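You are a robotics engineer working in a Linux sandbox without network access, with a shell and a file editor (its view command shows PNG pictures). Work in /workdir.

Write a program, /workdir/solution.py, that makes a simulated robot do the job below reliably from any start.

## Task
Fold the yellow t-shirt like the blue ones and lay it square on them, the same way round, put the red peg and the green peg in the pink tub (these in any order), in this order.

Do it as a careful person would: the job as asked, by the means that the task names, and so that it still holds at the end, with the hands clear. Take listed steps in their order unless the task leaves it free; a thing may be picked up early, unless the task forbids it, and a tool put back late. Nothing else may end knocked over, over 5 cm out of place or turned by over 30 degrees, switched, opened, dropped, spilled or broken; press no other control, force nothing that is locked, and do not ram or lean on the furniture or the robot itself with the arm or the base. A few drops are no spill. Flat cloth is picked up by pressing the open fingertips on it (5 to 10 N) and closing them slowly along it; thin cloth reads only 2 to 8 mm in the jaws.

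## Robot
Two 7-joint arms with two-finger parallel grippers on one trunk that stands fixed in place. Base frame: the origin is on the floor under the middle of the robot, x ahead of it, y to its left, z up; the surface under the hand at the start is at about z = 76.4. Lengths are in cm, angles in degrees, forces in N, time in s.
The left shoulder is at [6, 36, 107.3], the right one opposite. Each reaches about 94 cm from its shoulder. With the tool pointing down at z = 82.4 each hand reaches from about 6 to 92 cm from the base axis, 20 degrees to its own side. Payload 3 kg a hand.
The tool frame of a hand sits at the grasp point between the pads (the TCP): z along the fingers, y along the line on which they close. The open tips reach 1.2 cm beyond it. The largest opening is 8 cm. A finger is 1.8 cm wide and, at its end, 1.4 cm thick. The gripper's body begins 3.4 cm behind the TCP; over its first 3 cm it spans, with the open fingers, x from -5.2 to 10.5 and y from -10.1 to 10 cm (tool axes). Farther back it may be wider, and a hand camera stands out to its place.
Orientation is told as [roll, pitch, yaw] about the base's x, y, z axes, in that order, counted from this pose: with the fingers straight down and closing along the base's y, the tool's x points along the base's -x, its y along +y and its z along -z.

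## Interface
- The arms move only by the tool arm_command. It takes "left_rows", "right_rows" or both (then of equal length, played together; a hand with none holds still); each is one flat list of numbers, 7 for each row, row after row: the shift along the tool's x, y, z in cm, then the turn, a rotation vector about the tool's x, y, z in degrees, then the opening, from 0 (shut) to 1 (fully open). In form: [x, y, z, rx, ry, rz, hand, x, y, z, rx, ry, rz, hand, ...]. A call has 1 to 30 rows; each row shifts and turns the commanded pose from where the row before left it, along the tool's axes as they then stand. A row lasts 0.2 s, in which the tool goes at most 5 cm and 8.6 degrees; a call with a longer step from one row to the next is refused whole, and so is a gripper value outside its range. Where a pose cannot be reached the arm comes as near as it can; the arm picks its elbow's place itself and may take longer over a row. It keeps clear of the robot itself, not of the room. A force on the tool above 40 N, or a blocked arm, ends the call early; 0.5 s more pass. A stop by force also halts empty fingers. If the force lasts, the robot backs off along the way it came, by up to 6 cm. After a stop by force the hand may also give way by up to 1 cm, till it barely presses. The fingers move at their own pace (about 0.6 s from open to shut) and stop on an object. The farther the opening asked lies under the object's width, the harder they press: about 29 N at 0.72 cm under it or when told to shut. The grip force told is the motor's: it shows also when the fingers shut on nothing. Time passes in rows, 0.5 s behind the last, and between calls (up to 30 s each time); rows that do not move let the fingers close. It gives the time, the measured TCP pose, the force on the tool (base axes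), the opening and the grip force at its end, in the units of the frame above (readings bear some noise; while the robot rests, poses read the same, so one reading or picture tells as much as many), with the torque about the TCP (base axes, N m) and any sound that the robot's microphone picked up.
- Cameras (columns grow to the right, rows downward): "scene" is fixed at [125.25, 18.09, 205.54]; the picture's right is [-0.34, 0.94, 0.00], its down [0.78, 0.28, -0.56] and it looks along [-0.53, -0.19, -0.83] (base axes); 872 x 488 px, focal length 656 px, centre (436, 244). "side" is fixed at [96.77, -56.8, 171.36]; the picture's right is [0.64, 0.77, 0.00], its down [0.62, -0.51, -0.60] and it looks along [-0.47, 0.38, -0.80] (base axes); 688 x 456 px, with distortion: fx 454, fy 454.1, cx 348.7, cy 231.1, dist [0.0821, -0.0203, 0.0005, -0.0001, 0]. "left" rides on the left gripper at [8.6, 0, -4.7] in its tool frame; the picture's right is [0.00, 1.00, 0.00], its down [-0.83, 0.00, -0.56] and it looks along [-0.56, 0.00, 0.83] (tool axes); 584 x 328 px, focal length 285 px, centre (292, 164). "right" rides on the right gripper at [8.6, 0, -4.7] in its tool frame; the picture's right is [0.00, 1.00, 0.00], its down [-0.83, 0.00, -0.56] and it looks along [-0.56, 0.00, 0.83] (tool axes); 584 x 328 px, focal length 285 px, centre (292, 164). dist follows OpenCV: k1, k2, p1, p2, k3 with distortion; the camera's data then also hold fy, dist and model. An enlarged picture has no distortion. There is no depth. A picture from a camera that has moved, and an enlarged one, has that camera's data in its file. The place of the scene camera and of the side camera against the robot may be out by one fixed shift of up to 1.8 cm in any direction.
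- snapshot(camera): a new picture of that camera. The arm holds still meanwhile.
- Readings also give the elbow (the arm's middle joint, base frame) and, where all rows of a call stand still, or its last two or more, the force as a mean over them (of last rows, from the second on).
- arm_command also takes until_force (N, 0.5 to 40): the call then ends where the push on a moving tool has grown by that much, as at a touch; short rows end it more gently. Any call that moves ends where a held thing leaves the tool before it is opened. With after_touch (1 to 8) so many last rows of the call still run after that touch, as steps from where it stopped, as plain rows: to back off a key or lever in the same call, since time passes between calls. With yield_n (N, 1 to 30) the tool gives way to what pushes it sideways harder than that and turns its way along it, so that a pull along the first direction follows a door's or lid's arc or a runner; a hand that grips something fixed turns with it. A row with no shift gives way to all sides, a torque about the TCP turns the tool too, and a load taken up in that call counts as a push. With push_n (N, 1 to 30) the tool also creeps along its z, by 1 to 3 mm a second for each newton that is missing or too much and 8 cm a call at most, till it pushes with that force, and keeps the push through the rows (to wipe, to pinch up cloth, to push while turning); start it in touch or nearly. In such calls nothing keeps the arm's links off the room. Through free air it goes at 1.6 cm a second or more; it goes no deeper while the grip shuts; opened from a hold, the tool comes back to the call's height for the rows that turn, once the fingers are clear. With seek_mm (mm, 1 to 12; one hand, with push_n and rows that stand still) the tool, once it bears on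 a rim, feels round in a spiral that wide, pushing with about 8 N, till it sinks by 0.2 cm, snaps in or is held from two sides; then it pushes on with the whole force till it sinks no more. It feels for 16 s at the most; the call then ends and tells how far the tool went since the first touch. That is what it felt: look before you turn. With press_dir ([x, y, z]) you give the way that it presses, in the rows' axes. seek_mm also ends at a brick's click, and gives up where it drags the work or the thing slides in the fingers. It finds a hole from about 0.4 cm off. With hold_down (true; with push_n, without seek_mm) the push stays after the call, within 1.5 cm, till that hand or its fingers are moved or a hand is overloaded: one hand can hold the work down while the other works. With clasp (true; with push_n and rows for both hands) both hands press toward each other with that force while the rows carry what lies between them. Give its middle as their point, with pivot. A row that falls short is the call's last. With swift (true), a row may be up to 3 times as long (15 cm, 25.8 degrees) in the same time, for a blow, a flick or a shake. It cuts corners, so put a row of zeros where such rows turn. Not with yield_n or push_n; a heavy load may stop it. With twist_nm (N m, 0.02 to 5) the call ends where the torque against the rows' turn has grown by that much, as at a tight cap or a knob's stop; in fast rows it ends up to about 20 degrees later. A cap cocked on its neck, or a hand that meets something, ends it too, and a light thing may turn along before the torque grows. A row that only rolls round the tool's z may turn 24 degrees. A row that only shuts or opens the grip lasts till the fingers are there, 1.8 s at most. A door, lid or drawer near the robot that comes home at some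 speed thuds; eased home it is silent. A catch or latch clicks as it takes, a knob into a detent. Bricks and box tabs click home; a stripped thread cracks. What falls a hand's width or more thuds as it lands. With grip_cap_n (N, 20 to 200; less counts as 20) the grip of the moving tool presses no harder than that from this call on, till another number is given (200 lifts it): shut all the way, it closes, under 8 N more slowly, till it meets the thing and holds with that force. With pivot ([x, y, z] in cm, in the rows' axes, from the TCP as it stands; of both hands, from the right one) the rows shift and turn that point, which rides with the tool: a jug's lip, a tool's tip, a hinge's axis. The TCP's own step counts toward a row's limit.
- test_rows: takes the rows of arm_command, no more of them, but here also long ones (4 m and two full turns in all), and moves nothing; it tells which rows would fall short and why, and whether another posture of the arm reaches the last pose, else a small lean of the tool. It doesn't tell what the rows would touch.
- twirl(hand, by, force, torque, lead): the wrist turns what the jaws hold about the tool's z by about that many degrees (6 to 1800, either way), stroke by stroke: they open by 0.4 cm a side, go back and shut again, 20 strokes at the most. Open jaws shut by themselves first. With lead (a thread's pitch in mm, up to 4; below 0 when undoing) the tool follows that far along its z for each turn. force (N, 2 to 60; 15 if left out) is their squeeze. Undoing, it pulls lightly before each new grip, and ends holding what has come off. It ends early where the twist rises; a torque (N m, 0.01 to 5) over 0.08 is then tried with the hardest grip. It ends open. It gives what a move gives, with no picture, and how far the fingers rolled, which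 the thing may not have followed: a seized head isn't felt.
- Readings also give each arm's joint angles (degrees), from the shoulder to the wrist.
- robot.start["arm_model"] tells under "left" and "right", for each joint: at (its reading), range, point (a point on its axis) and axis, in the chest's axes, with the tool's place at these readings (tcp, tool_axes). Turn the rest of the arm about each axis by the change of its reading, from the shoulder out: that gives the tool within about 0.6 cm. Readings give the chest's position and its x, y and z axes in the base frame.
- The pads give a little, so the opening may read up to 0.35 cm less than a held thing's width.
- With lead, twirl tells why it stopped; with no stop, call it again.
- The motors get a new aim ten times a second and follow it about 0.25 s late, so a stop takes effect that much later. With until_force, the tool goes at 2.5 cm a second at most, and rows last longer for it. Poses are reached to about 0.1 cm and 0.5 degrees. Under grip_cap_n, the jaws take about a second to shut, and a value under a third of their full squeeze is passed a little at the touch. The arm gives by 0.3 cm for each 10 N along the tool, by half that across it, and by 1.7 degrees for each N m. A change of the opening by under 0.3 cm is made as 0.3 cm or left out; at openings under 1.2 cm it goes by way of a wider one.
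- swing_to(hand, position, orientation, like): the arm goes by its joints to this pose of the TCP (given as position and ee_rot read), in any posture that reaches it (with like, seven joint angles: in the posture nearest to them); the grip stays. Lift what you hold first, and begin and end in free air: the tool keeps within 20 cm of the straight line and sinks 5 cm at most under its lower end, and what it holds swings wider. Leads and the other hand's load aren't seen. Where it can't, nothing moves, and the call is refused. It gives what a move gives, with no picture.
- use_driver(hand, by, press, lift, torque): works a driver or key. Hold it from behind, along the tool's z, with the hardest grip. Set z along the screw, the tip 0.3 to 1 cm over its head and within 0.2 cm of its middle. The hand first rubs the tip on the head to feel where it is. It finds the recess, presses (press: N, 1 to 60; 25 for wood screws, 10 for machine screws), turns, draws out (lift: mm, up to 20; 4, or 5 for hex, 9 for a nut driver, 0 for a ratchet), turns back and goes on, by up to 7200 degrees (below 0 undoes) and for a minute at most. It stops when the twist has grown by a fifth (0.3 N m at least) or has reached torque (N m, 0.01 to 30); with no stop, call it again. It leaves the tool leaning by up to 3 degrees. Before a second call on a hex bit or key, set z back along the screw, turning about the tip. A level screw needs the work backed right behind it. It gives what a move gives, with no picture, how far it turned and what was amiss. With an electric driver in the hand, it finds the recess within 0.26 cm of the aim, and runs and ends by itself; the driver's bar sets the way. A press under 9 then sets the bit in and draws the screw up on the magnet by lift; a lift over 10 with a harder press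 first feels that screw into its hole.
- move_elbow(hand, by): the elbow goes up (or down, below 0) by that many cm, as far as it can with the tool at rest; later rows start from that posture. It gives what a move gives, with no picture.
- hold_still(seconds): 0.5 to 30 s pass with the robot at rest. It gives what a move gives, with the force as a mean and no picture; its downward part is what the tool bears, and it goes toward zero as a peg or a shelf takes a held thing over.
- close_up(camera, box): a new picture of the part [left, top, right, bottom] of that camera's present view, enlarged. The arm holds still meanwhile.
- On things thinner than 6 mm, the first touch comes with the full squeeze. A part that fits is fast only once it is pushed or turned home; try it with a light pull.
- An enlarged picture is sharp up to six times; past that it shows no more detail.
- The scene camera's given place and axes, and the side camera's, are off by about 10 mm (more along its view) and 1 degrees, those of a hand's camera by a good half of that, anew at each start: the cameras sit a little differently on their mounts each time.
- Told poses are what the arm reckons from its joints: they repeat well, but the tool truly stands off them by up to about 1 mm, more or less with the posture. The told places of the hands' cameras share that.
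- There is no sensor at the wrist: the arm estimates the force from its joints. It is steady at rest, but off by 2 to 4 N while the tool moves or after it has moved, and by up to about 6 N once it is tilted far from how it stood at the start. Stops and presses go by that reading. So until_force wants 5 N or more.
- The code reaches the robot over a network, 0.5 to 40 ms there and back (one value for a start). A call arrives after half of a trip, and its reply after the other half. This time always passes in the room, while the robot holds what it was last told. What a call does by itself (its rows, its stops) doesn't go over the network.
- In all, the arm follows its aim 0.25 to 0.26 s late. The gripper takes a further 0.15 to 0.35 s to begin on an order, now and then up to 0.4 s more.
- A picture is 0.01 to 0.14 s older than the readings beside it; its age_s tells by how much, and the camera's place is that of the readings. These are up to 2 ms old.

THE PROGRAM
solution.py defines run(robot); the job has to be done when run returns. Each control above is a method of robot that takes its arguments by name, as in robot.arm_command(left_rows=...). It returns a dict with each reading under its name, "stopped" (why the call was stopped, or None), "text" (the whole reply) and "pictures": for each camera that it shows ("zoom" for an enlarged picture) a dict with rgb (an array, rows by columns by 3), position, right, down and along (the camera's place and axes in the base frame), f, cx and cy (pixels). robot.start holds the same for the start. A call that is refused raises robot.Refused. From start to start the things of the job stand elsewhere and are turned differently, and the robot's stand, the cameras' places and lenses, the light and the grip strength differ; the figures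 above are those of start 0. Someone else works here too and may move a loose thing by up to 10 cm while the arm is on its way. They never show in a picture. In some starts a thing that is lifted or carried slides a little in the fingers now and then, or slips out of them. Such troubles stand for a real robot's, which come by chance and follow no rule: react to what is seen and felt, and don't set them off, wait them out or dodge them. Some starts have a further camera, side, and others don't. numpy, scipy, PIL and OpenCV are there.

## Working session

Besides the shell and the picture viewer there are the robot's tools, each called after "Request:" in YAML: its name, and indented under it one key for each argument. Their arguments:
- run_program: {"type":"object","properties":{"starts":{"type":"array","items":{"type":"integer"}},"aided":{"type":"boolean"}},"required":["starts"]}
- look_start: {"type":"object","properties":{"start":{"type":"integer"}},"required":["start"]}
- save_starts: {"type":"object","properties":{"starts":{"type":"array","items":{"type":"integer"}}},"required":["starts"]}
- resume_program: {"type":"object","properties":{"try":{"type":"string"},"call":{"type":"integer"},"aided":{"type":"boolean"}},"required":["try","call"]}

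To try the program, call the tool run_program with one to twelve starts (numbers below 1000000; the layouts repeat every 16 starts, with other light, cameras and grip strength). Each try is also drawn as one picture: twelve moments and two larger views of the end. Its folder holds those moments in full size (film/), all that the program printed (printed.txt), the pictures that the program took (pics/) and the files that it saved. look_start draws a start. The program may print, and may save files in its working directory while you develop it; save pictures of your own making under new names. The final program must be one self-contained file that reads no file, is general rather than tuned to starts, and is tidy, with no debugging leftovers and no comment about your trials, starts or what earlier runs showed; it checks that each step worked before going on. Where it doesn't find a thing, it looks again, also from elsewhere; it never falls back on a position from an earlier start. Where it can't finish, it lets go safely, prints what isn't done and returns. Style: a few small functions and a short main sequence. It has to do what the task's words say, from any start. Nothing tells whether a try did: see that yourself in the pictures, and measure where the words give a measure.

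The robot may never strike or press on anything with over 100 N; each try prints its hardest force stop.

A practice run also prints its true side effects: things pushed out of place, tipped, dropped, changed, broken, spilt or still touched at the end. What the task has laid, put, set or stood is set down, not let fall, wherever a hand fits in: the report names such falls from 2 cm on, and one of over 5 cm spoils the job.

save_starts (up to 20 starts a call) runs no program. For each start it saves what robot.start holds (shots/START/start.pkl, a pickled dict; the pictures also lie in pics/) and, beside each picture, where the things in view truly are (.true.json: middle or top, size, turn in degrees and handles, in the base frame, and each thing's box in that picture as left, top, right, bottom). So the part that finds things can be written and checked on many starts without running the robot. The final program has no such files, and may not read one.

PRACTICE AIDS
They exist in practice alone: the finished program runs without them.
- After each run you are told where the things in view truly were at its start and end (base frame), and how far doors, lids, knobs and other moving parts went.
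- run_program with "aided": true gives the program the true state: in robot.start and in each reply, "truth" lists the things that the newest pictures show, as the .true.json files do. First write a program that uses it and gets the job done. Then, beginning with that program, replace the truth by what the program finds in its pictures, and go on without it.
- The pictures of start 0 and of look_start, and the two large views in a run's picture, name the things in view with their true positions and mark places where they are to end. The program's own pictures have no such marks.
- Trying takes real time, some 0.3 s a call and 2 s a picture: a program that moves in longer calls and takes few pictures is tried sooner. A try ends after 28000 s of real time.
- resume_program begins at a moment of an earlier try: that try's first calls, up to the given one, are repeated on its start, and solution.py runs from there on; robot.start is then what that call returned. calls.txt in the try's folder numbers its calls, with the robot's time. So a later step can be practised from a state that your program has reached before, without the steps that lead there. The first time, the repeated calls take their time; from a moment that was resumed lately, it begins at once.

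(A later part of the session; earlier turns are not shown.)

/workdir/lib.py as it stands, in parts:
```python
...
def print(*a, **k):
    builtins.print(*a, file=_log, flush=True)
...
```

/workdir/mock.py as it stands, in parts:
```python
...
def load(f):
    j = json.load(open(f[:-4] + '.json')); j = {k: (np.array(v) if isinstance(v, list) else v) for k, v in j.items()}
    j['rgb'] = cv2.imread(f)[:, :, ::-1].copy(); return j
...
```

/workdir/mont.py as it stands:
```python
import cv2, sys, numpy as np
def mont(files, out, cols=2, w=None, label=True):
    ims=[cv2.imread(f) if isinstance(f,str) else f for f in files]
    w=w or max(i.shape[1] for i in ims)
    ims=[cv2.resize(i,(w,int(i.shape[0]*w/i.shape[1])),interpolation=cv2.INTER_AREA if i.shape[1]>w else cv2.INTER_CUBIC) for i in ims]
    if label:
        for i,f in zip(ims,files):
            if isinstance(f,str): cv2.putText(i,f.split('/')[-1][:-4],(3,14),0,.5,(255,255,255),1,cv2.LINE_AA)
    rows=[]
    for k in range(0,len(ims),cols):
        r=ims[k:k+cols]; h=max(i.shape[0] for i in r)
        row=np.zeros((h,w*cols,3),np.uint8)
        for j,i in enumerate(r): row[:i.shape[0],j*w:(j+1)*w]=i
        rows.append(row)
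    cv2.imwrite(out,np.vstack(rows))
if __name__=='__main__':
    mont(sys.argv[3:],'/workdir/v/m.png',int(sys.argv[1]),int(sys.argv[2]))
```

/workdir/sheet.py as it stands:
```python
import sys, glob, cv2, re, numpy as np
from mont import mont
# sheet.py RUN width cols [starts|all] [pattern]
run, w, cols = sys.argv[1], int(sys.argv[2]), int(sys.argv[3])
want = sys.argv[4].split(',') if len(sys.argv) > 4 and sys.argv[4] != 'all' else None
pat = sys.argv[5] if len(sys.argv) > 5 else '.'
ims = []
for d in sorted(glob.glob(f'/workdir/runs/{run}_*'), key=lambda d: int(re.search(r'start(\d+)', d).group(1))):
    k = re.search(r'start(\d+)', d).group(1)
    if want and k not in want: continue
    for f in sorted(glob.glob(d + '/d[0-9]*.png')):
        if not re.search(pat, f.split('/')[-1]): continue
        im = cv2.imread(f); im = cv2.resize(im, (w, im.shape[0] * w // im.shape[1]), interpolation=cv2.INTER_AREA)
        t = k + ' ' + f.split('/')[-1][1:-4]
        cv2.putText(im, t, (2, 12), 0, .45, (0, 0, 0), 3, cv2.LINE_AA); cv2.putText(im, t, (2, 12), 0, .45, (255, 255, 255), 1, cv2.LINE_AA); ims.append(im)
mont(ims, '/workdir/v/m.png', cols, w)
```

View /workdir/v/m.png

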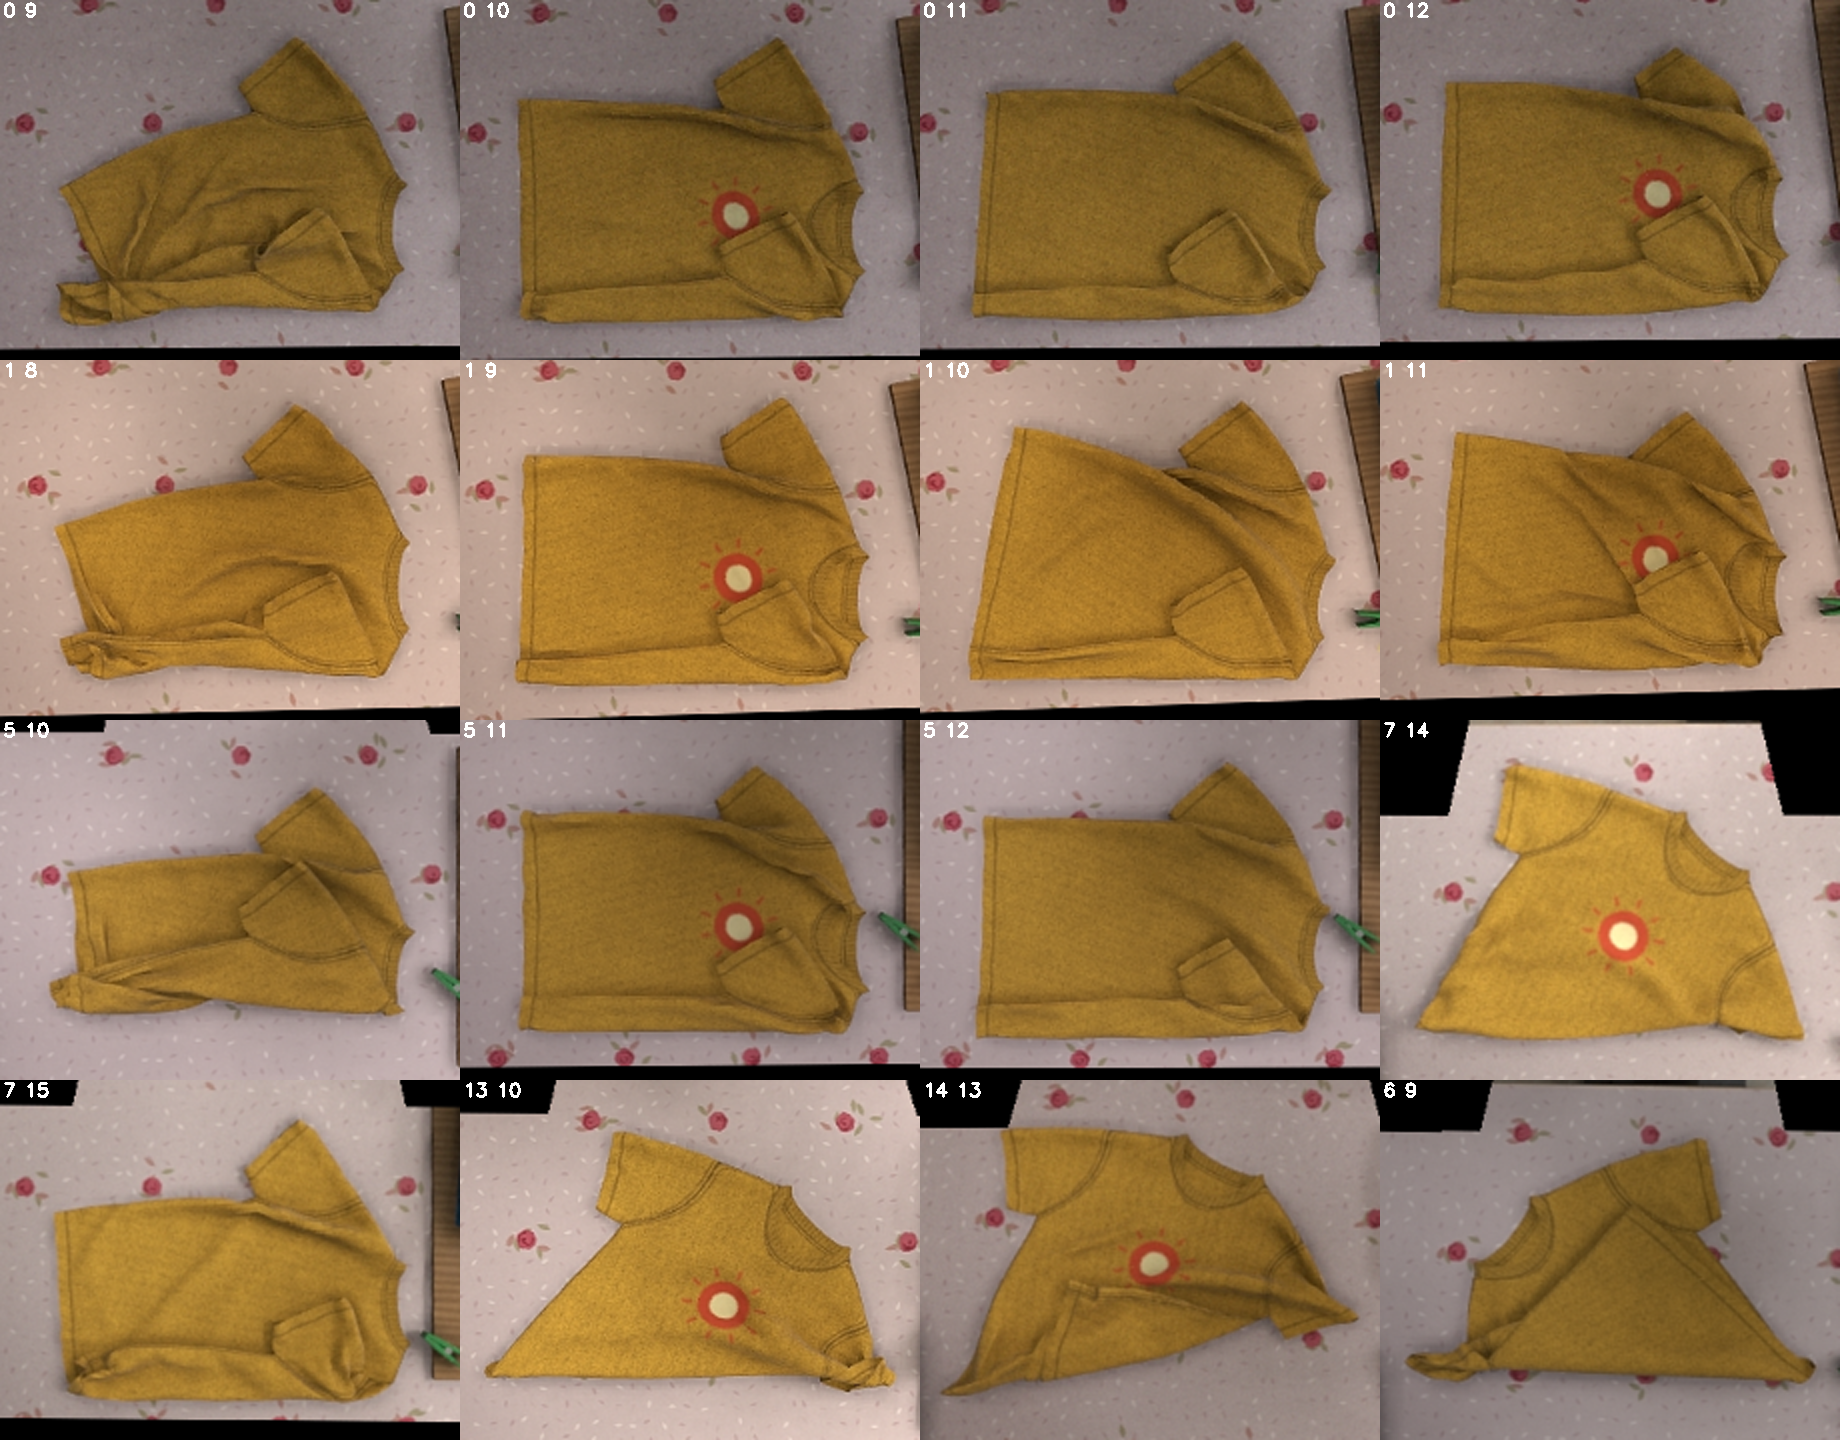

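```bash
cd /workdir && python3 sheet.py 013 470 4 2,3,10,13 'survey' && grep -h "^room" runs/013_start*/log.txt && sed -n '/^#4[4-9] /,/^#65 /p' runs/013_start13/log.txt | cut -c1-230 | head -50
```

```text
room [54.9 27.2] 38.25 15.5 -48.25 -12.5 ['pile', 'red peg', 'tub', 'green peg', 'board', 'tall']
room [43.8 36.7] 29.0 24.0 -38.5 -4.0 ['pile', 'red peg', 'tub', 'green peg', 'board', 'tall']
room [39.4 39.5] 23.25 27.75 -33.25 -0.25 ['pile', 'red peg', 'green peg', 'tub', 'board', 'tall']
room [58.3 29.2] 44.25 17.75 -43.5 -10.25 ['pile', 'red peg', 'green peg', 'tub', 'board', 'tall']
room [39.4 10.9] 24.25 -3.25 -63.25 -29.6 ['pile', 'red peg', 'green peg', 'tub', 'board', 'tall']
room [39.9  0.3] 24.25 -12.25 -73.25 -36.8 ['pile', 'red peg', 'green peg', 'tub', 'board', 'tall']
room [43.8 35.6] 29.5 22.0 21.75 -2.5 ['pile', 'red peg', 'green peg', 'tub', 'board', 'tall']
room [49.  30.5] 34.0 18.0 -43.75 -10.0 ['pile', 'red peg', 'green peg', 'tub', 'board', 'tall']
room [49.5 40.8] 34.5 28.0 -33.5 0.0 ['pile', 'red peg', 'green peg', 'tub', 'board', 'tall']
room [39.2 40.2] 24.25 27.75 -33.5 -0.25 ['pile', 'red peg', 'green peg', 'tub', 'board', 'tall']
room [44.  36.9] 29.25 23.75 -38.0 -4.25 ['pile', 'red peg', 'green peg', 'tub', 'board', 'tall']
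room [39.2  0.6] 24.25 -12.0 -73.0 -36.6 ['pile', 'red peg', 'green peg', 'tub', 'board', 'tall']
#44 snapshot {'camera': 'scene'} [[56.9, -8.3, 76.5], [38.4, -28.2, 76.7], [59.1, -53.9, 77.4], [58.1, -8.3, 76.5]] [48.5, -31.6, 76.6] 0.38 81.5
#45 t=117.5 real 829 l1: [58.9 -9.8 78.5] [ -0.   0. -90.] F1.8 o3.22 r1: [ 58.9 -49.3  78.7] [ 0.  0. 90.] F-0.5 o3.2  
#46 t=122.2 real 844 l17: [ 36.   49.9 112.5] [  0.   0. -70.] F0.6 o8.0 r17: [ 41.8 -29.6 126.1] [  0.  29. 180.] F-0.8 o8.0  
#47 snapshot {'camera': 'right'} [[55.9, -7.6, 77.0], [38.3, -28.2, 76.6], [59.1, -54.0, 76.7], [57.1, -8.3, 76.5]] [48.4, -31.6, 76.6] 0.38 81.4
   sides [(0.6, [56.0, -8.8, 112.7, 1.0], 12.5, False), (0.51, [38.4, -29.9, 167.8, -1.0], 21.1, False)]
   [d06_tips]
   plan (0, 0) [('l', [50.0, -15.0, 78.0, -75.0, 0.0, -0.0], [59.0, -9.0, 79.0, -90.0, 0.0, 0.0]), ('r', [60.0, -54.0, 78.0, 105.0, 2.0, -8.0], [59.0, -50.0, 79.0, 90.0, -0.0, -8.0])]
#49 t=128.0 real 858 l18: [ 49.6 -15.3  80. ] [  0.  -0. -75.] F1.1 o3.37 r18: [ 60.  -53.8  79.9] [  0.   8. 105.] F-1.1 o3.38  
#50 t=129.5 real 869 l16: [ 49.5 -15.3  78.5] [  0.  -0. -75.] F0.4 o3.37 r16: [ 60.  -54.1  77.7] [  0.   8. 105.] F1.0 o3.38 {'push_n': 8} stopped in row 5 (right hand): the force on the tool passed its limit at 40 N (the readin
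#51 t=136.0 real 892 l30: [57.4 -9.  79.4] [ -0.   0. -90.] F0.6 o0.0 r30: [ 57.4 -50.3  79.4] [ 0.  8. 90.] F-0.5 o0.0  
#52 t=136.9 real 900 l1: [59.1 -8.9 78.9] [ -0.   0. -90.] F0.4 o0.0 r1: [ 59.1 -50.3  79. ] [ 0.  8. 90.] F-0.8 o0.0  
#53 snapshot {'camera': 'scene'} [[58.1, -7.5, 76.6], [38.4, -28.2, 76.6], [60.6, -53.6, 77.5], [58.6, -8.5, 76.5]] [48.4, -31.7, 76.6] 0.39 81.1
#54 t=138.3 real 914 l1: [59.  -8.9 78.9] [ -0.   0. -90.] F0.3 o3.2 r1: [ 59.1 -50.3  79. ] [ 0.  8. 90.] F-0.8 o3.2  
#55 t=143.0 real 928 l17: [ 36.1  50.  112.3] [ -0.  -0. -70.] F-0.2 o7.96 r17: [ 41.8 -29.6 126.1] [ -0.  29. 180.] F-0.8 o8.0  
#56 snapshot {'camera': 'right'} [[57.5, -7.2, 76.6], [38.4, -28.2, 76.6], [60.8, -53.7, 77.1], [58.1, -8.4, 76.5]] [48.4, -31.7, 76.6] 0.39 81.1
   sides [(0.59, [56.3, -8.8, 112.3, 1.0], 10.2, False), (0.51, [38.5, -29.9, 167.5, -1.0], 21.1, False)]
   [d07_tips]
   plan (0, 0) [('l', [49.0, -16.0, 78.0, -72.0, 0.0, -0.0], [59.0, -9.0, 79.0, -90.0, 0.0, 0.0]), ('r', [62.0, -53.0, 78.0, 108.0, 0.0, 0.0], [59.0, -50.0, 79.0, 90.0, 0.0, 0.0])]
#58 t=148.8 real 942 l18: [ 49.4 -15.7  79.8] [  0.   0. -72.] F-0.2 o3.35 r18: [ 61.6 -53.   79.9] [  0.   0. 108.] F-0.1 o3.45  
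#59 t=151.4 real 969 l16: [ 49.5 -15.8  78. ] [  0.  -0. -72.] F2.0 o2.57 r16: [ 61.6 -53.   77.6] [  0.   0. 108.] F0.8 o3.19 {'push_n': 8} stopped in row 10 (right hand): the force on the tool passed its limit at 40 N (the readi
#60 t=158.7 real 998 l30: [57.3 -9.5 79.4] [  0.   0. -90.] F0.7 o0.0 r30: [ 57.4 -49.8  79.5] [ 0.  0. 90.] F-1.0 o0.0  
#61 t=159.6 real 1007 l1: [59.  -9.5 78.9] [  0.   0. -90.] F1.0 o0.0 r1: [ 59.1 -49.8  79. ] [ 0.  0. 90.] F-0.4 o0.0  
#62 snapshot {'camera': 'scene'} [[59.0, -7.3, 76.6], [38.6, -27.7, 76.6], [60.9, -53.6, 77.5], [59.2, -8.5, 76.5]] [48.5, -31.6, 76.6] 0.39 80.9
#63 t=160.8 real 1019 l1: [59.  -9.5 78.9] [  0.   0. -90.] F0.9 o3.2 r1: [ 59.1 -49.8  79. ] [ 0.  0. 90.] F-0.3 o3.2  
#64 t=165.5 real 1035 l17: [ 36.3  50.2 112.4] [ -0.   0. -70.] F0.1 o7.97 r17: [ 41.7 -29.7 126.1] [  -0.   29. -180.] F0.6 o8.0  
#65 snapshot {'camera': 'right'} [[60.0, -7.1, 76.6], [39.3, -26.9, 76.7], [61.0, -53.6, 77.1], [60.3, -8.7, 76.5]] [49.0, -31.2, 76.6] 0.39 80.9
```

View /workdir/v/m.png

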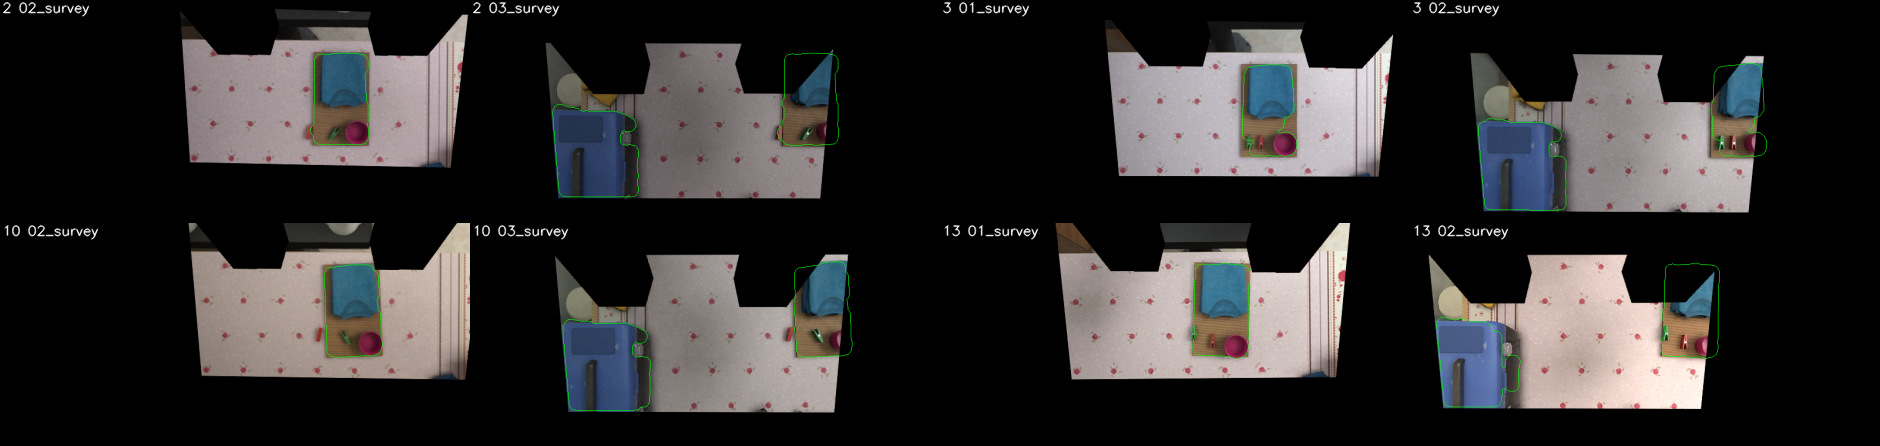

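```bash
cd /workdir && python3 sheet.py 013 200 9 10,2,3,0 'tub|peg' && grep -E "tub|peg|TROUBLE|no plan" runs/013_start10/log.txt | cut -c1-200 | head -30; python3 - <<'E'
import json,glob
for k in (0,1,2,3,4,5,6,7,10,12,13,14):
    last={}
    out=[]
    for f in sorted(glob.glob(f'/workdir/runs/013_start{k}/truth*.json')):
        for t in json.load(open(f)):
            p=t.get('middle') or t.get('top')
            if p is None or 'yellow' in t['name']: continue
            n=t['name']
            if n in last and max(abs(a-b) for a,b in zip(p,last[n]))>1.0 and 'blue t' not in n: out.append((f[-8:-5],n,last[n],p))
            last[n]=p
    print(k,out)
E
```

```text
room [39.4 39.5] 23.25 27.75 -33.25 -0.25 ['pile', 'red peg', 'green peg', 'tub', 'board', 'tall']
   no plan [4, 0] [["('r', 6, 36, 40, -14.6, [54.0, -28.0])", "('r', 6, 36, 41, -13.8, [54.0, -28.0])", "('r', 0, 46, 46, -8.0, [59.0, -24.0])"]]
   no plan [4, 0] [["('r', 6, 36, 40, -14.6, [54.0, -29.0])", "('r', 6, 36, 41, -13.8, [54.0, -29.0])", "('r', 0, 46, 47, -8.0, [60.0, -24.0])"]]
   no plan [4, 0] [["('r', 6, 35, 40, -14.6, [54.0, -28.0])", "('r', 6, 35, 41, -13.6, [54.0, -28.0])", "('r', 6, 35, 40, -16.5, [54.0, -28.0])"]]
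   no plan [4, 0] [["('r', 6, 36, 40, -14.6, [54.0, -28.0])", "('r', 6, 36, 41, -13.8, [54.0, -28.0])", "('r', 6, 36, 40, -16.5, [54.0, -28.0])"]]
   no plan [4, 0] [["('r', 6, 36, 40, -14.6, [54.0, -28.0])", "('r', 6, 36, 41, -13.6, [54.0, -28.0])", "('r', 6, 36, 40, -16.5, [54.0, -28.0])"]]
   no plan [4, 0] [["('r', 6, 36, 40, -14.6, [54.0, -28.0])", "('r', 6, 36, 41, -13.6, [54.0, -28.0])", "('r', 6, 36, 40, -16.5, [54.0, -28.0])"]]
TROUBLE the t-shirt would not lie flat
   tub [60.3 46.6] (array([60.2, 46.5]), -90.0, 9.25, 9.25) {'red peg': np.float64(0.0), 'green peg': np.float64(0.0)}
   [d17_tub]
   peg red peg (array([57.6, 25.8]), -12.52880859375, 5.754611015319824, 1.7413970232009888)
   [d18_peg]
   tub [60.3 46.7] (array([60.2, 46.8]), -90.0, 9.25, 9.25) {'red peg': np.float64(7.3125), 'green peg': np.float64(0.0)}
   [d19_tub]
   peg green peg (array([58.8, 37.1]), 26.56505012512207, 5.504759311676025, 1.8152475357055664)
   [d20_peg]
   tub [60.3 46.7] (array([60.2, 46.8]), -90.0, 9.25, 9.25) {'red peg': np.float64(5.0625), 'green peg': np.float64(0.0)}
   [d21_tub]
TROUBLE the green peg was not found
   tub [60.3 46.7] (array([60.2, 46.8]), -90.0, 9.25, 9.25) {'red peg': np.float64(4.625), 'green peg': np.float64(0.0)}
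   [d22_tub]
TROUBLE the green peg was not found
   tub [60.4 46.7] (array([60.2, 46.8]), -90.0, 9.25, 9.25) {'red peg': np.float64(4.9375), 'green peg': np.float64(0.0)}
   [d24_tub]
TROUBLE the green peg was not found
   tub [60.3 46.7] (array([60.2, 46.8]), -90.0, 9.25, 9.25) {'red peg': np.float64(5.125), 'green peg': np.float64(0.0)}
   [d25_tub]
TROUBLE the green peg was not found
   tub [60.3 46.7] (array([60.2, 46.6]), 0.0, 9.25, 9.0) {'red peg': np.float64(5.1875), 'green peg': np.float64(0.0)}
   [d26_tub]
0 []
1 []
2 []
3 []
4 []
5 []
6 []
7 []
10 []
12 []
13 []
14 []
```

View /workdir/v/m.png

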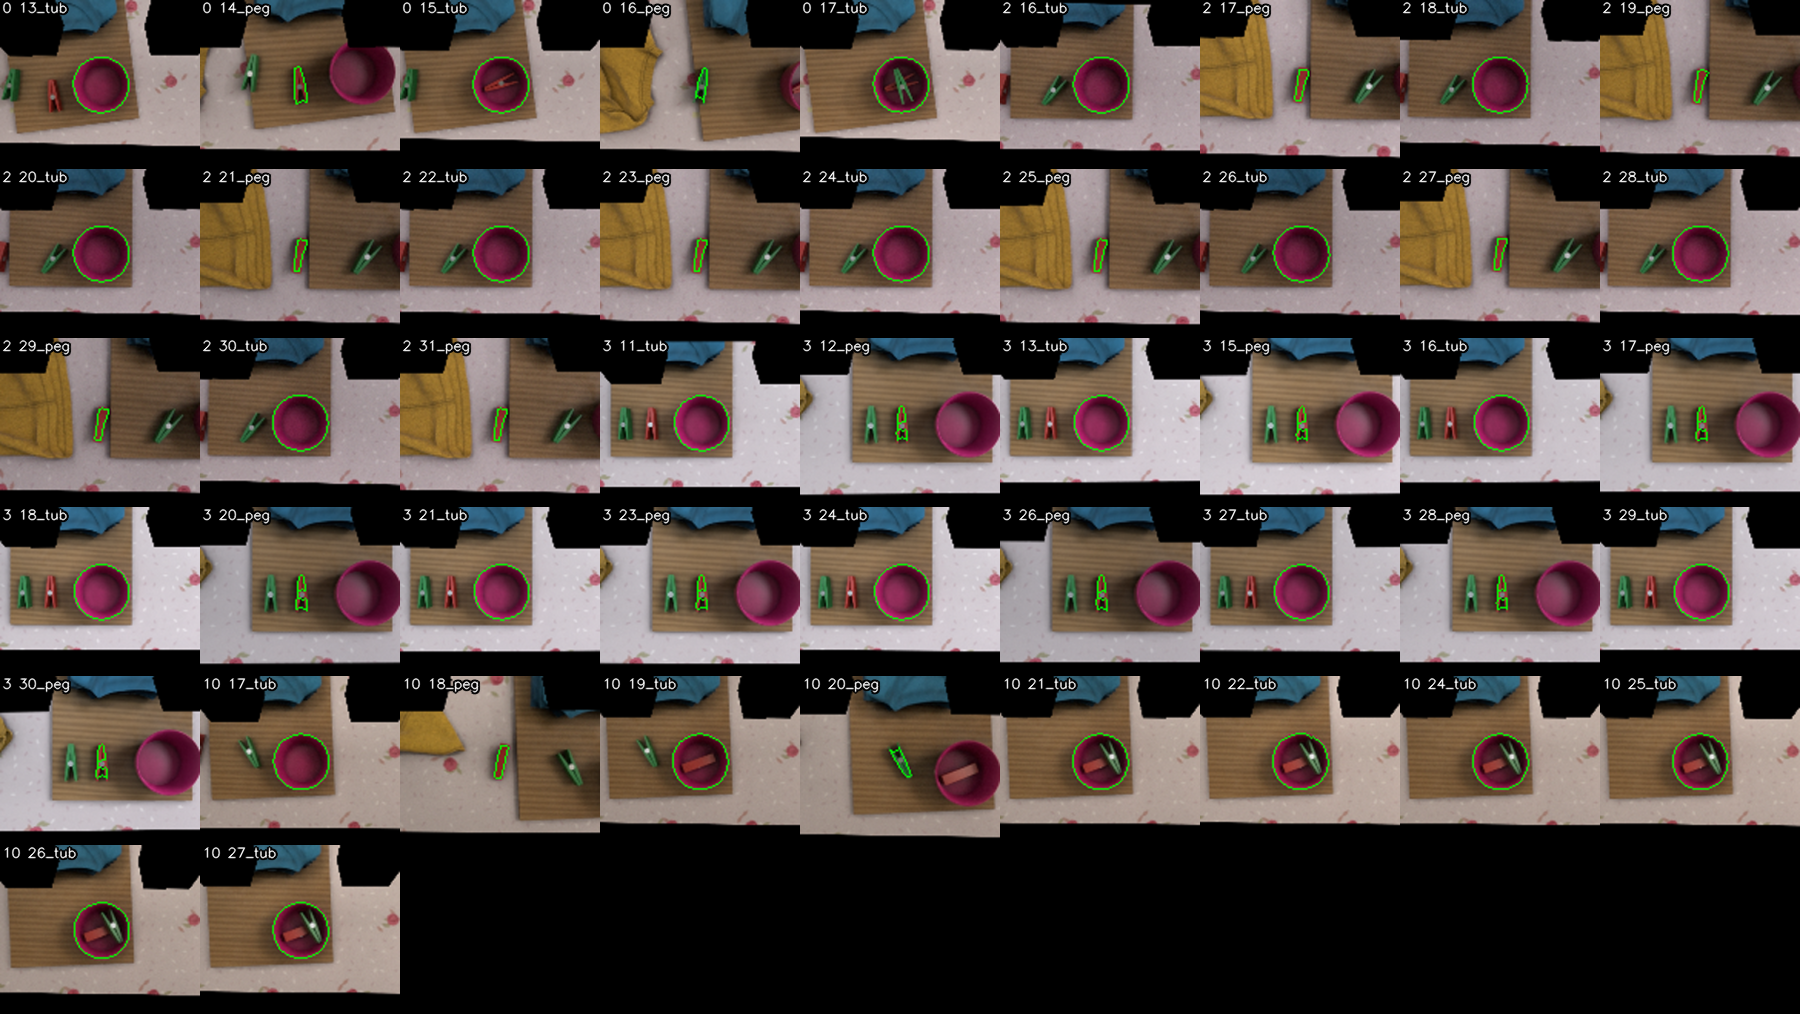

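```bash
cd /workdir && for k in 0 1 2 3 4 5 6 7 10 12 13 14; do grep -E "stopped|TROUBLE|MISSED" runs/013_start$k/log.txt | grep -v "peg" | sed -E "s/real [0-9]+//; s/the force on the tool passed its limit.*/F40/; s/\{'push_n': 8\}/P/; s/; the commanded.*//" | grep -v until_force | cut -c1-210 | sed "s/^/$k /"; done | sed -E 's/ +/ /g' | head -70
```

```text
0 #25 t=51.1 r30: [ 51.2 -49.5 91.2] [ -0. 0. -75.] F0.2 o0.06 stopped in row 3 (right hand): the held thing left the tool
0 TROUBLE stopped in row 3 (right hand): the held thing left the tool
0 PINCH MISSED ['right']
0 TROUBLE the t-shirt would not lie flat
1 TROUBLE the t-shirt would not lie flat
2 #35 t=67.1 l16: [41.9 12.2 78.3] [-0. 0. 71.] F3.8 o3.38 r16: [ 36.2 -22.1 77.9] [ 0. -0. 80.] F2.0 o3.4 P stopped in row 6 (right hand): F40
2 #43 t=89.0 l16: [42.2 12.1 78.4] [-0. 0. 72.] F2.9 o2.46 r16: [ 35.9 -22.2 77.9] [-0. -0. 79.] F1.5 o3.36 P stopped in row 6 (right hand): F40
2 #51 t=109.6 l16: [42.4 12.4 78.3] [-0. 0. 72.] F4.1 o3.45 r16: [ 35.8 -22.3 77.9] [ 0. -0. 79.] F5.0 o2.46 P stopped in row 7 (right hand): F40
2 #68 t=165.1 l16: [46.9 13.8 78.4] [ 1. -8. 76.] F3.5 o2.83 r16: [ 63.2 -25.9 77.6] [ -0. 0. -68.] F-0.9 o3.2 P stopped in row 10 (right hand): F40
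2 #79 t=194.1 l16: [50.4 15.7 78.5] [ 3. -7. 80.] F4.6 o3.38 r16: [ 61.9 -26. 77.6] [ -0. 0. -74.] F-2.0 o3.45 P stopped in row 5 (right hand): F40
2 #90 t=225.8 l16: [52.8 16.5 78.4] [ 2. -7. 82.] F3.7 o0.48 r16: [ 60.9 -25.9 77.6] [ -0. 0. -79.] F0.2 o0.3 P stopped in row 15 (right hand): F40
2 TROUBLE the t-shirt would not lie flat
3 #50 t=126.5 l16: [66.5 9.9 78.5] [ 0. -0. -139.] F5.2 o1.29 r16: [ 42.4 -11.2 77.9] [-0. 0. 41.] F2.2 o1.29 P stopped in row 13 (left hand): the held thing left the tool
3 #59 t=153.0 l16: [65.5 8.8 78.5] [ 0. 0. -138.] F5.5 o1.35 r16: [ 42.4 -11.7 77.9] [-0. -0. 42.] F1.9 o1.32 P stopped in row 13 (left hand): the held thing left the tool
3 TROUBLE the t-shirt would not lie flat
4 #43 t=101.0 l16: [57.4 19.6 78.2] [ 0. 0. -76.] F3.6 o1.79 r16: [ 67.7 -21.2 77.6] [ -0. 0. 104.] F1.8 o1.91 P stopped in row 12 (right hand): F40
4 TROUBLE the t-shirt would not lie flat
5 #26 t=44.9 r16: [ 37.9 -31.4 78.7] [ 0. -0. -85.] F3.9 o0.84 P stopped in row 14 (right hand): the held thing left the tool
5 #43 t=93.3 l16: [39.6 18.1 78.3] [ -0. 0. -98.] F4.8 o3.42 r16: [ 33.8 -19.6 78.1] [ 0. -1. 82.] F0.4 o3.28 P stopped in row 6 (right hand): F40
5 #51 t=112.4 l16: [39.7 18.2 78.3] [ -0. -0. -100.] F2.9 o3.42 r16: [ 33.3 -19.9 78. ] [ 0. -0. 80.] F7.0 o3.36 P stopped in row 6 (right hand): F40
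5 #85 t=212.8 l16: [48.1 16.7 78. ] [ 0. 0. -94.] F2.5 o0.4 r16: [ 45.6 -17.2 78. ] [-0. -0. 86.] F1.1 o0.61 P stopped in row 15 (right hand): the held thing left the tool
5 TROUBLE the t-shirt would not lie flat
6 TROUBLE the t-shirt would not lie flat
7 #79 t=164.7 l16: [ 39.8 -22.1 77.7] [ 0. -0. 105.] F-0.3 o3.42 r16: [ 34.2 -66.8 78.5] [ 0. -8. -97.] F0.6 o3.38 P stopped in row 5 (left hand): F40
7 #91 t=199.9 l16: [ 39.7 -22.8 77.7] [ 0. -0. -97.] F0.0 o1.35 r16: [ 34.5 -66.8 78. ] [ 0. -0. -97.] F1.8 o1.36 P stopped in row 13 (left hand): F40
7 TROUBLE the t-shirt would not lie flat
10 #44 t=112.0 l16: [48.2 22.4 78.4] [ -0. 8. -76.] F1.5 o3.41 r16: [ 58.9 -21.7 77.6] [ -0. 0. -76.] F0.4 o3.41 P stopped in row 5 (right hand): F40
10 #53 t=134.8 r16: [ 58.9 -21.7 77.7] [ 0. -0. 108.] F0.9 o3.42 P stopped in row 5 (right hand): F40
10 #62 t=173.8 l16: [48. 22.4 78.3] [ 0. 8. -76.] F3.6 o0.66 r16: [ 59.3 -21.9 77.6] [ -0. 0. -76.] F1.8 o0.51 P stopped in row 15 (right hand): F40
10 #85 t=235.0 l16: [38.9 17.6 77.7] [ 0. -0. -97.] F0.4 o3.41 r16: [ 32.9 -26.2 78. ] [ 1. -0. -85.] F2.6 o3.39 P stopped in row 6 (left hand): F40
10 #95 t=264.2 l16: [38.6 17.6 77.6] [ 0. 0. -98.] F3.2 o2.91 r16: [ 32.7 -26.7 78. ] [ 0. 0. -86.] F2.0 o2.9 P stopped in row 10 (left hand): F40
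10 #105 t=291.4 l16: [38.6 17.4 77.7] [ 0. -0. -97.] F-0.1 o3.42 r16: [ 33. -26. 78.] [ 0. 0. -84.] F3.9 o3.38 P stopped in row 5 (left hand): F40
10 #115 t=319.8 l16: [38.9 17.3 77.7] [ 0. 0. -97.] F1.2 o2.9 r16: [ 32.9 -26.1 78. ] [ 0. 0. -84.] F2.2 o2.54 P stopped in row 10 (left hand): F40
10 #125 t=348.0 l16: [38.6 17.6 77.7] [ 0. 0. -97.] F2.3 o3.42 r16: [ 33.2 -26.7 78. ] [ 1. 0. -86.] F3.0 o3.36 P stopped in row 6 (left hand): F40
10 #135 t=377.6 l16: [38.9 17.9 77.7] [ 0. 0. -97.] F-0.8 o2.46 r16: [ 33.1 -26.2 78. ] [ 0. 0. -86.] F3.6 o2.06 P stopped in row 11 (left hand): F40
10 TROUBLE the t-shirt would not lie flat
12 #70 t=200.4 l16: [81.3 10.9 77.8] [ -0. 18. -119.] F1.2 o3.37 r16: [ 61.8 -24.1 78.1] [ 0. 0. 61.] F-0.5 o3.37 P stopped in row 5 (left hand): F40
12 TROUBLE the t-shirt would not lie flat
13 #50 t=129.5 l16: [ 49.5 -15.3 78.5] [ 0. -0. -75.] F0.4 o3.37 r16: [ 60. -54.1 77.7] [ 0. 8. 105.] F1.0 o3.38 P stopped in row 5 (right hand): F40
13 #59 t=151.4 l16: [ 49.5 -15.8 78. ] [ 0. -0. -72.] F2.0 o2.57 r16: [ 61.6 -53. 77.6] [ 0. 0. 108.] F0.8 o3.19 P stopped in row 10 (right hand): F40
13 #85 t=238.3 l16: [ 35.4 -29.2 77.9] [ -0. -0. -48.] F3.3 o2.43 r16: [ 59.5 -56.2 77.6] [ 0. 0. -48.] F-0.3 o2.2 P stopped in row 11 (right hand): F40
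13 #95 t=276.3 l16: [ 35.2 -29.1 77.9] [ -0. -0. -46.] F2.1 o0.6 r16: [ 57.8 -52.8 78.1] [ -0. -0. 134.] F3.3 o0.44 P stopped in row 15 (left hand): the held thing left the tool
13 TROUBLE the t-shirt would not lie flat
14 #75 t=188.7 l16: [ 59. -15.1 77.6] [ 0. 0. -100.] F2.0 o2.91 r16: [ 50.8 -61.2 77.9] [ 0. -0. -75.] F2.2 o2.85 P stopped in row 10 (left hand): F40
14 #86 t=220.0 l16: [ 63.1 -14.4 77.6] [ -0. 0. -104.] F2.2 o2.88 r16: [ 50.2 -61.2 77.9] [ 0. 0. -105.] F2.3 o2.88 P stopped in row 10 (left hand): F40
14 #97 t=251.7 l16: [ 63.1 -14.4 77.6] [ 0. 0. -105.] F2.9 o0.96 r16: [ 50.3 -61.3 77.9] [ 0. -0. -105.] F2.5 o0.9 P stopped in row 14 (left hand): F40
14 #108 t=283.2 l8: [ 32.2 -36.5 89.7] [ 2. 16. 150.] F-0.2 o3.42 r8: [ 63.1 -64.4 90.5] [ -1. -8. -75.] F-0.4 o3.42 stopped in row 6 (left hand): the arm was blocked (arm near the other arm)
14 TROUBLE stopped in row 6 (left hand): the arm was blocked (arm near the other arm)
14 TROUBLE the t-shirt would not lie flat
```

```bash
cd /workdir && python3 - <<'E'
import json,glob,re
for k in range(16):
    things={}
    for f in glob.glob(f'shots/{k}/**/*.true.json',recursive=True)+glob.glob(f'runs/013_start{k}/truth0[0-2]*.json'):
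        d=json.load(open(f)); d=d if isinstance(d,list) else d.get('things',d)
        for t in d: things.setdefault(t['name'],t)
    if k==0: print(things['washing board'])
    key=[q for q in things['washing board'] if 'middle' in q or q in('centre','center','position')][0]
    b=things['washing board'][key]
    print(k,[round(v) for v in b[:2]],[(n[:14],[round(t[key][0]),round(t[key][1]-b[1])],[round(v) for v in t.get('size',[])]) for n,t in things.items() if not re.search('shirt|peg|board|catch',n) and key in t])
E
```

```text
{'name': 'washing board', 'centre': [62.0, 29.0, 76.8], 'size': [24.0, 40.0, 0.8], 'yaw': -82.0, 'tilt': 0, 'foot_top_z': [76.4, 77.2], 'box': [424, 137, 605, 266]}
0 [62, 29] [('blue cloth', [95, 36], []), ('clear screwdri', [73, 66], [13, 1, 1]), ('white side pan', [90, 62], [27, 34, 3])]
1 [52, 38] [('tool box lid', [80, -87], []), ('spray bottle t', [102, -65], []), ('tool box', [80, -88], [40, 21, 12]), ('blue cloth', [85, 36], [])]
2 [52, 35] [('tool box lid', [80, -84], []), ('blue cloth', [85, 40], [])]
3 [57, 30] [('blue cloth', [90, 40], []), ('clear screwdri', [68, 70], [13, 1, 1]), ('white side pan', [85, 66], [27, 34, 3])]
4 [57, 40] [('tool box lid', [85, -84], []), ('blue cloth', [90, 40], [])]
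5 [47, 40] [('tool box lid', [75, -84], []), ('spray bottle t', [97, -62], []), ('tool box', [75, -84], [40, 21, 12]), ('spray bottle', [98, -65], [11, 6, 27]), ('sponge', [98, -48], []), ('blue cloth', [80, 40], [])]
6 [52, 36] [('tool box lid', [80, -85], []), ('blue cloth', [85, 38], []), ('clear screwdri', [63, 69], [13, 1, 1]), ('white side pan', [80, 65], [27, 34, 3])]
7 [47, 0] [('blue cloth', [80, 40], []), ('clear screwdri', [58, 70], [13, 1, 1]), ('white side pan', [75, 66], [27, 34, 3])]
8 [57, 38] [('tool box lid', [85, -82], []), ('tool box', [85, -82], [40, 21, 12])]
9 [47, 40] [('tool box lid', [75, -84], []), ('tool box', [75, -84], [40, 21, 12]), ('spray bottle t', [97, -62], [])]
10 [47, 40] [('tool box lid', [75, -84], []), ('tool box', [75, -84], [40, 21, 12]), ('blue cloth', [80, 39], [])]
11 [62, 37] [('tool box lid', [90, -86], [])]
12 [67, 30] [('blue cloth', [100, 40], [])]
13 [47, 10] [('blue cloth', [80, 40], [])]
14 [47, 0] [('blue cloth', [80, 40], [])]
15 [62, 35] [('tool box lid', [90, -84], [])]
```

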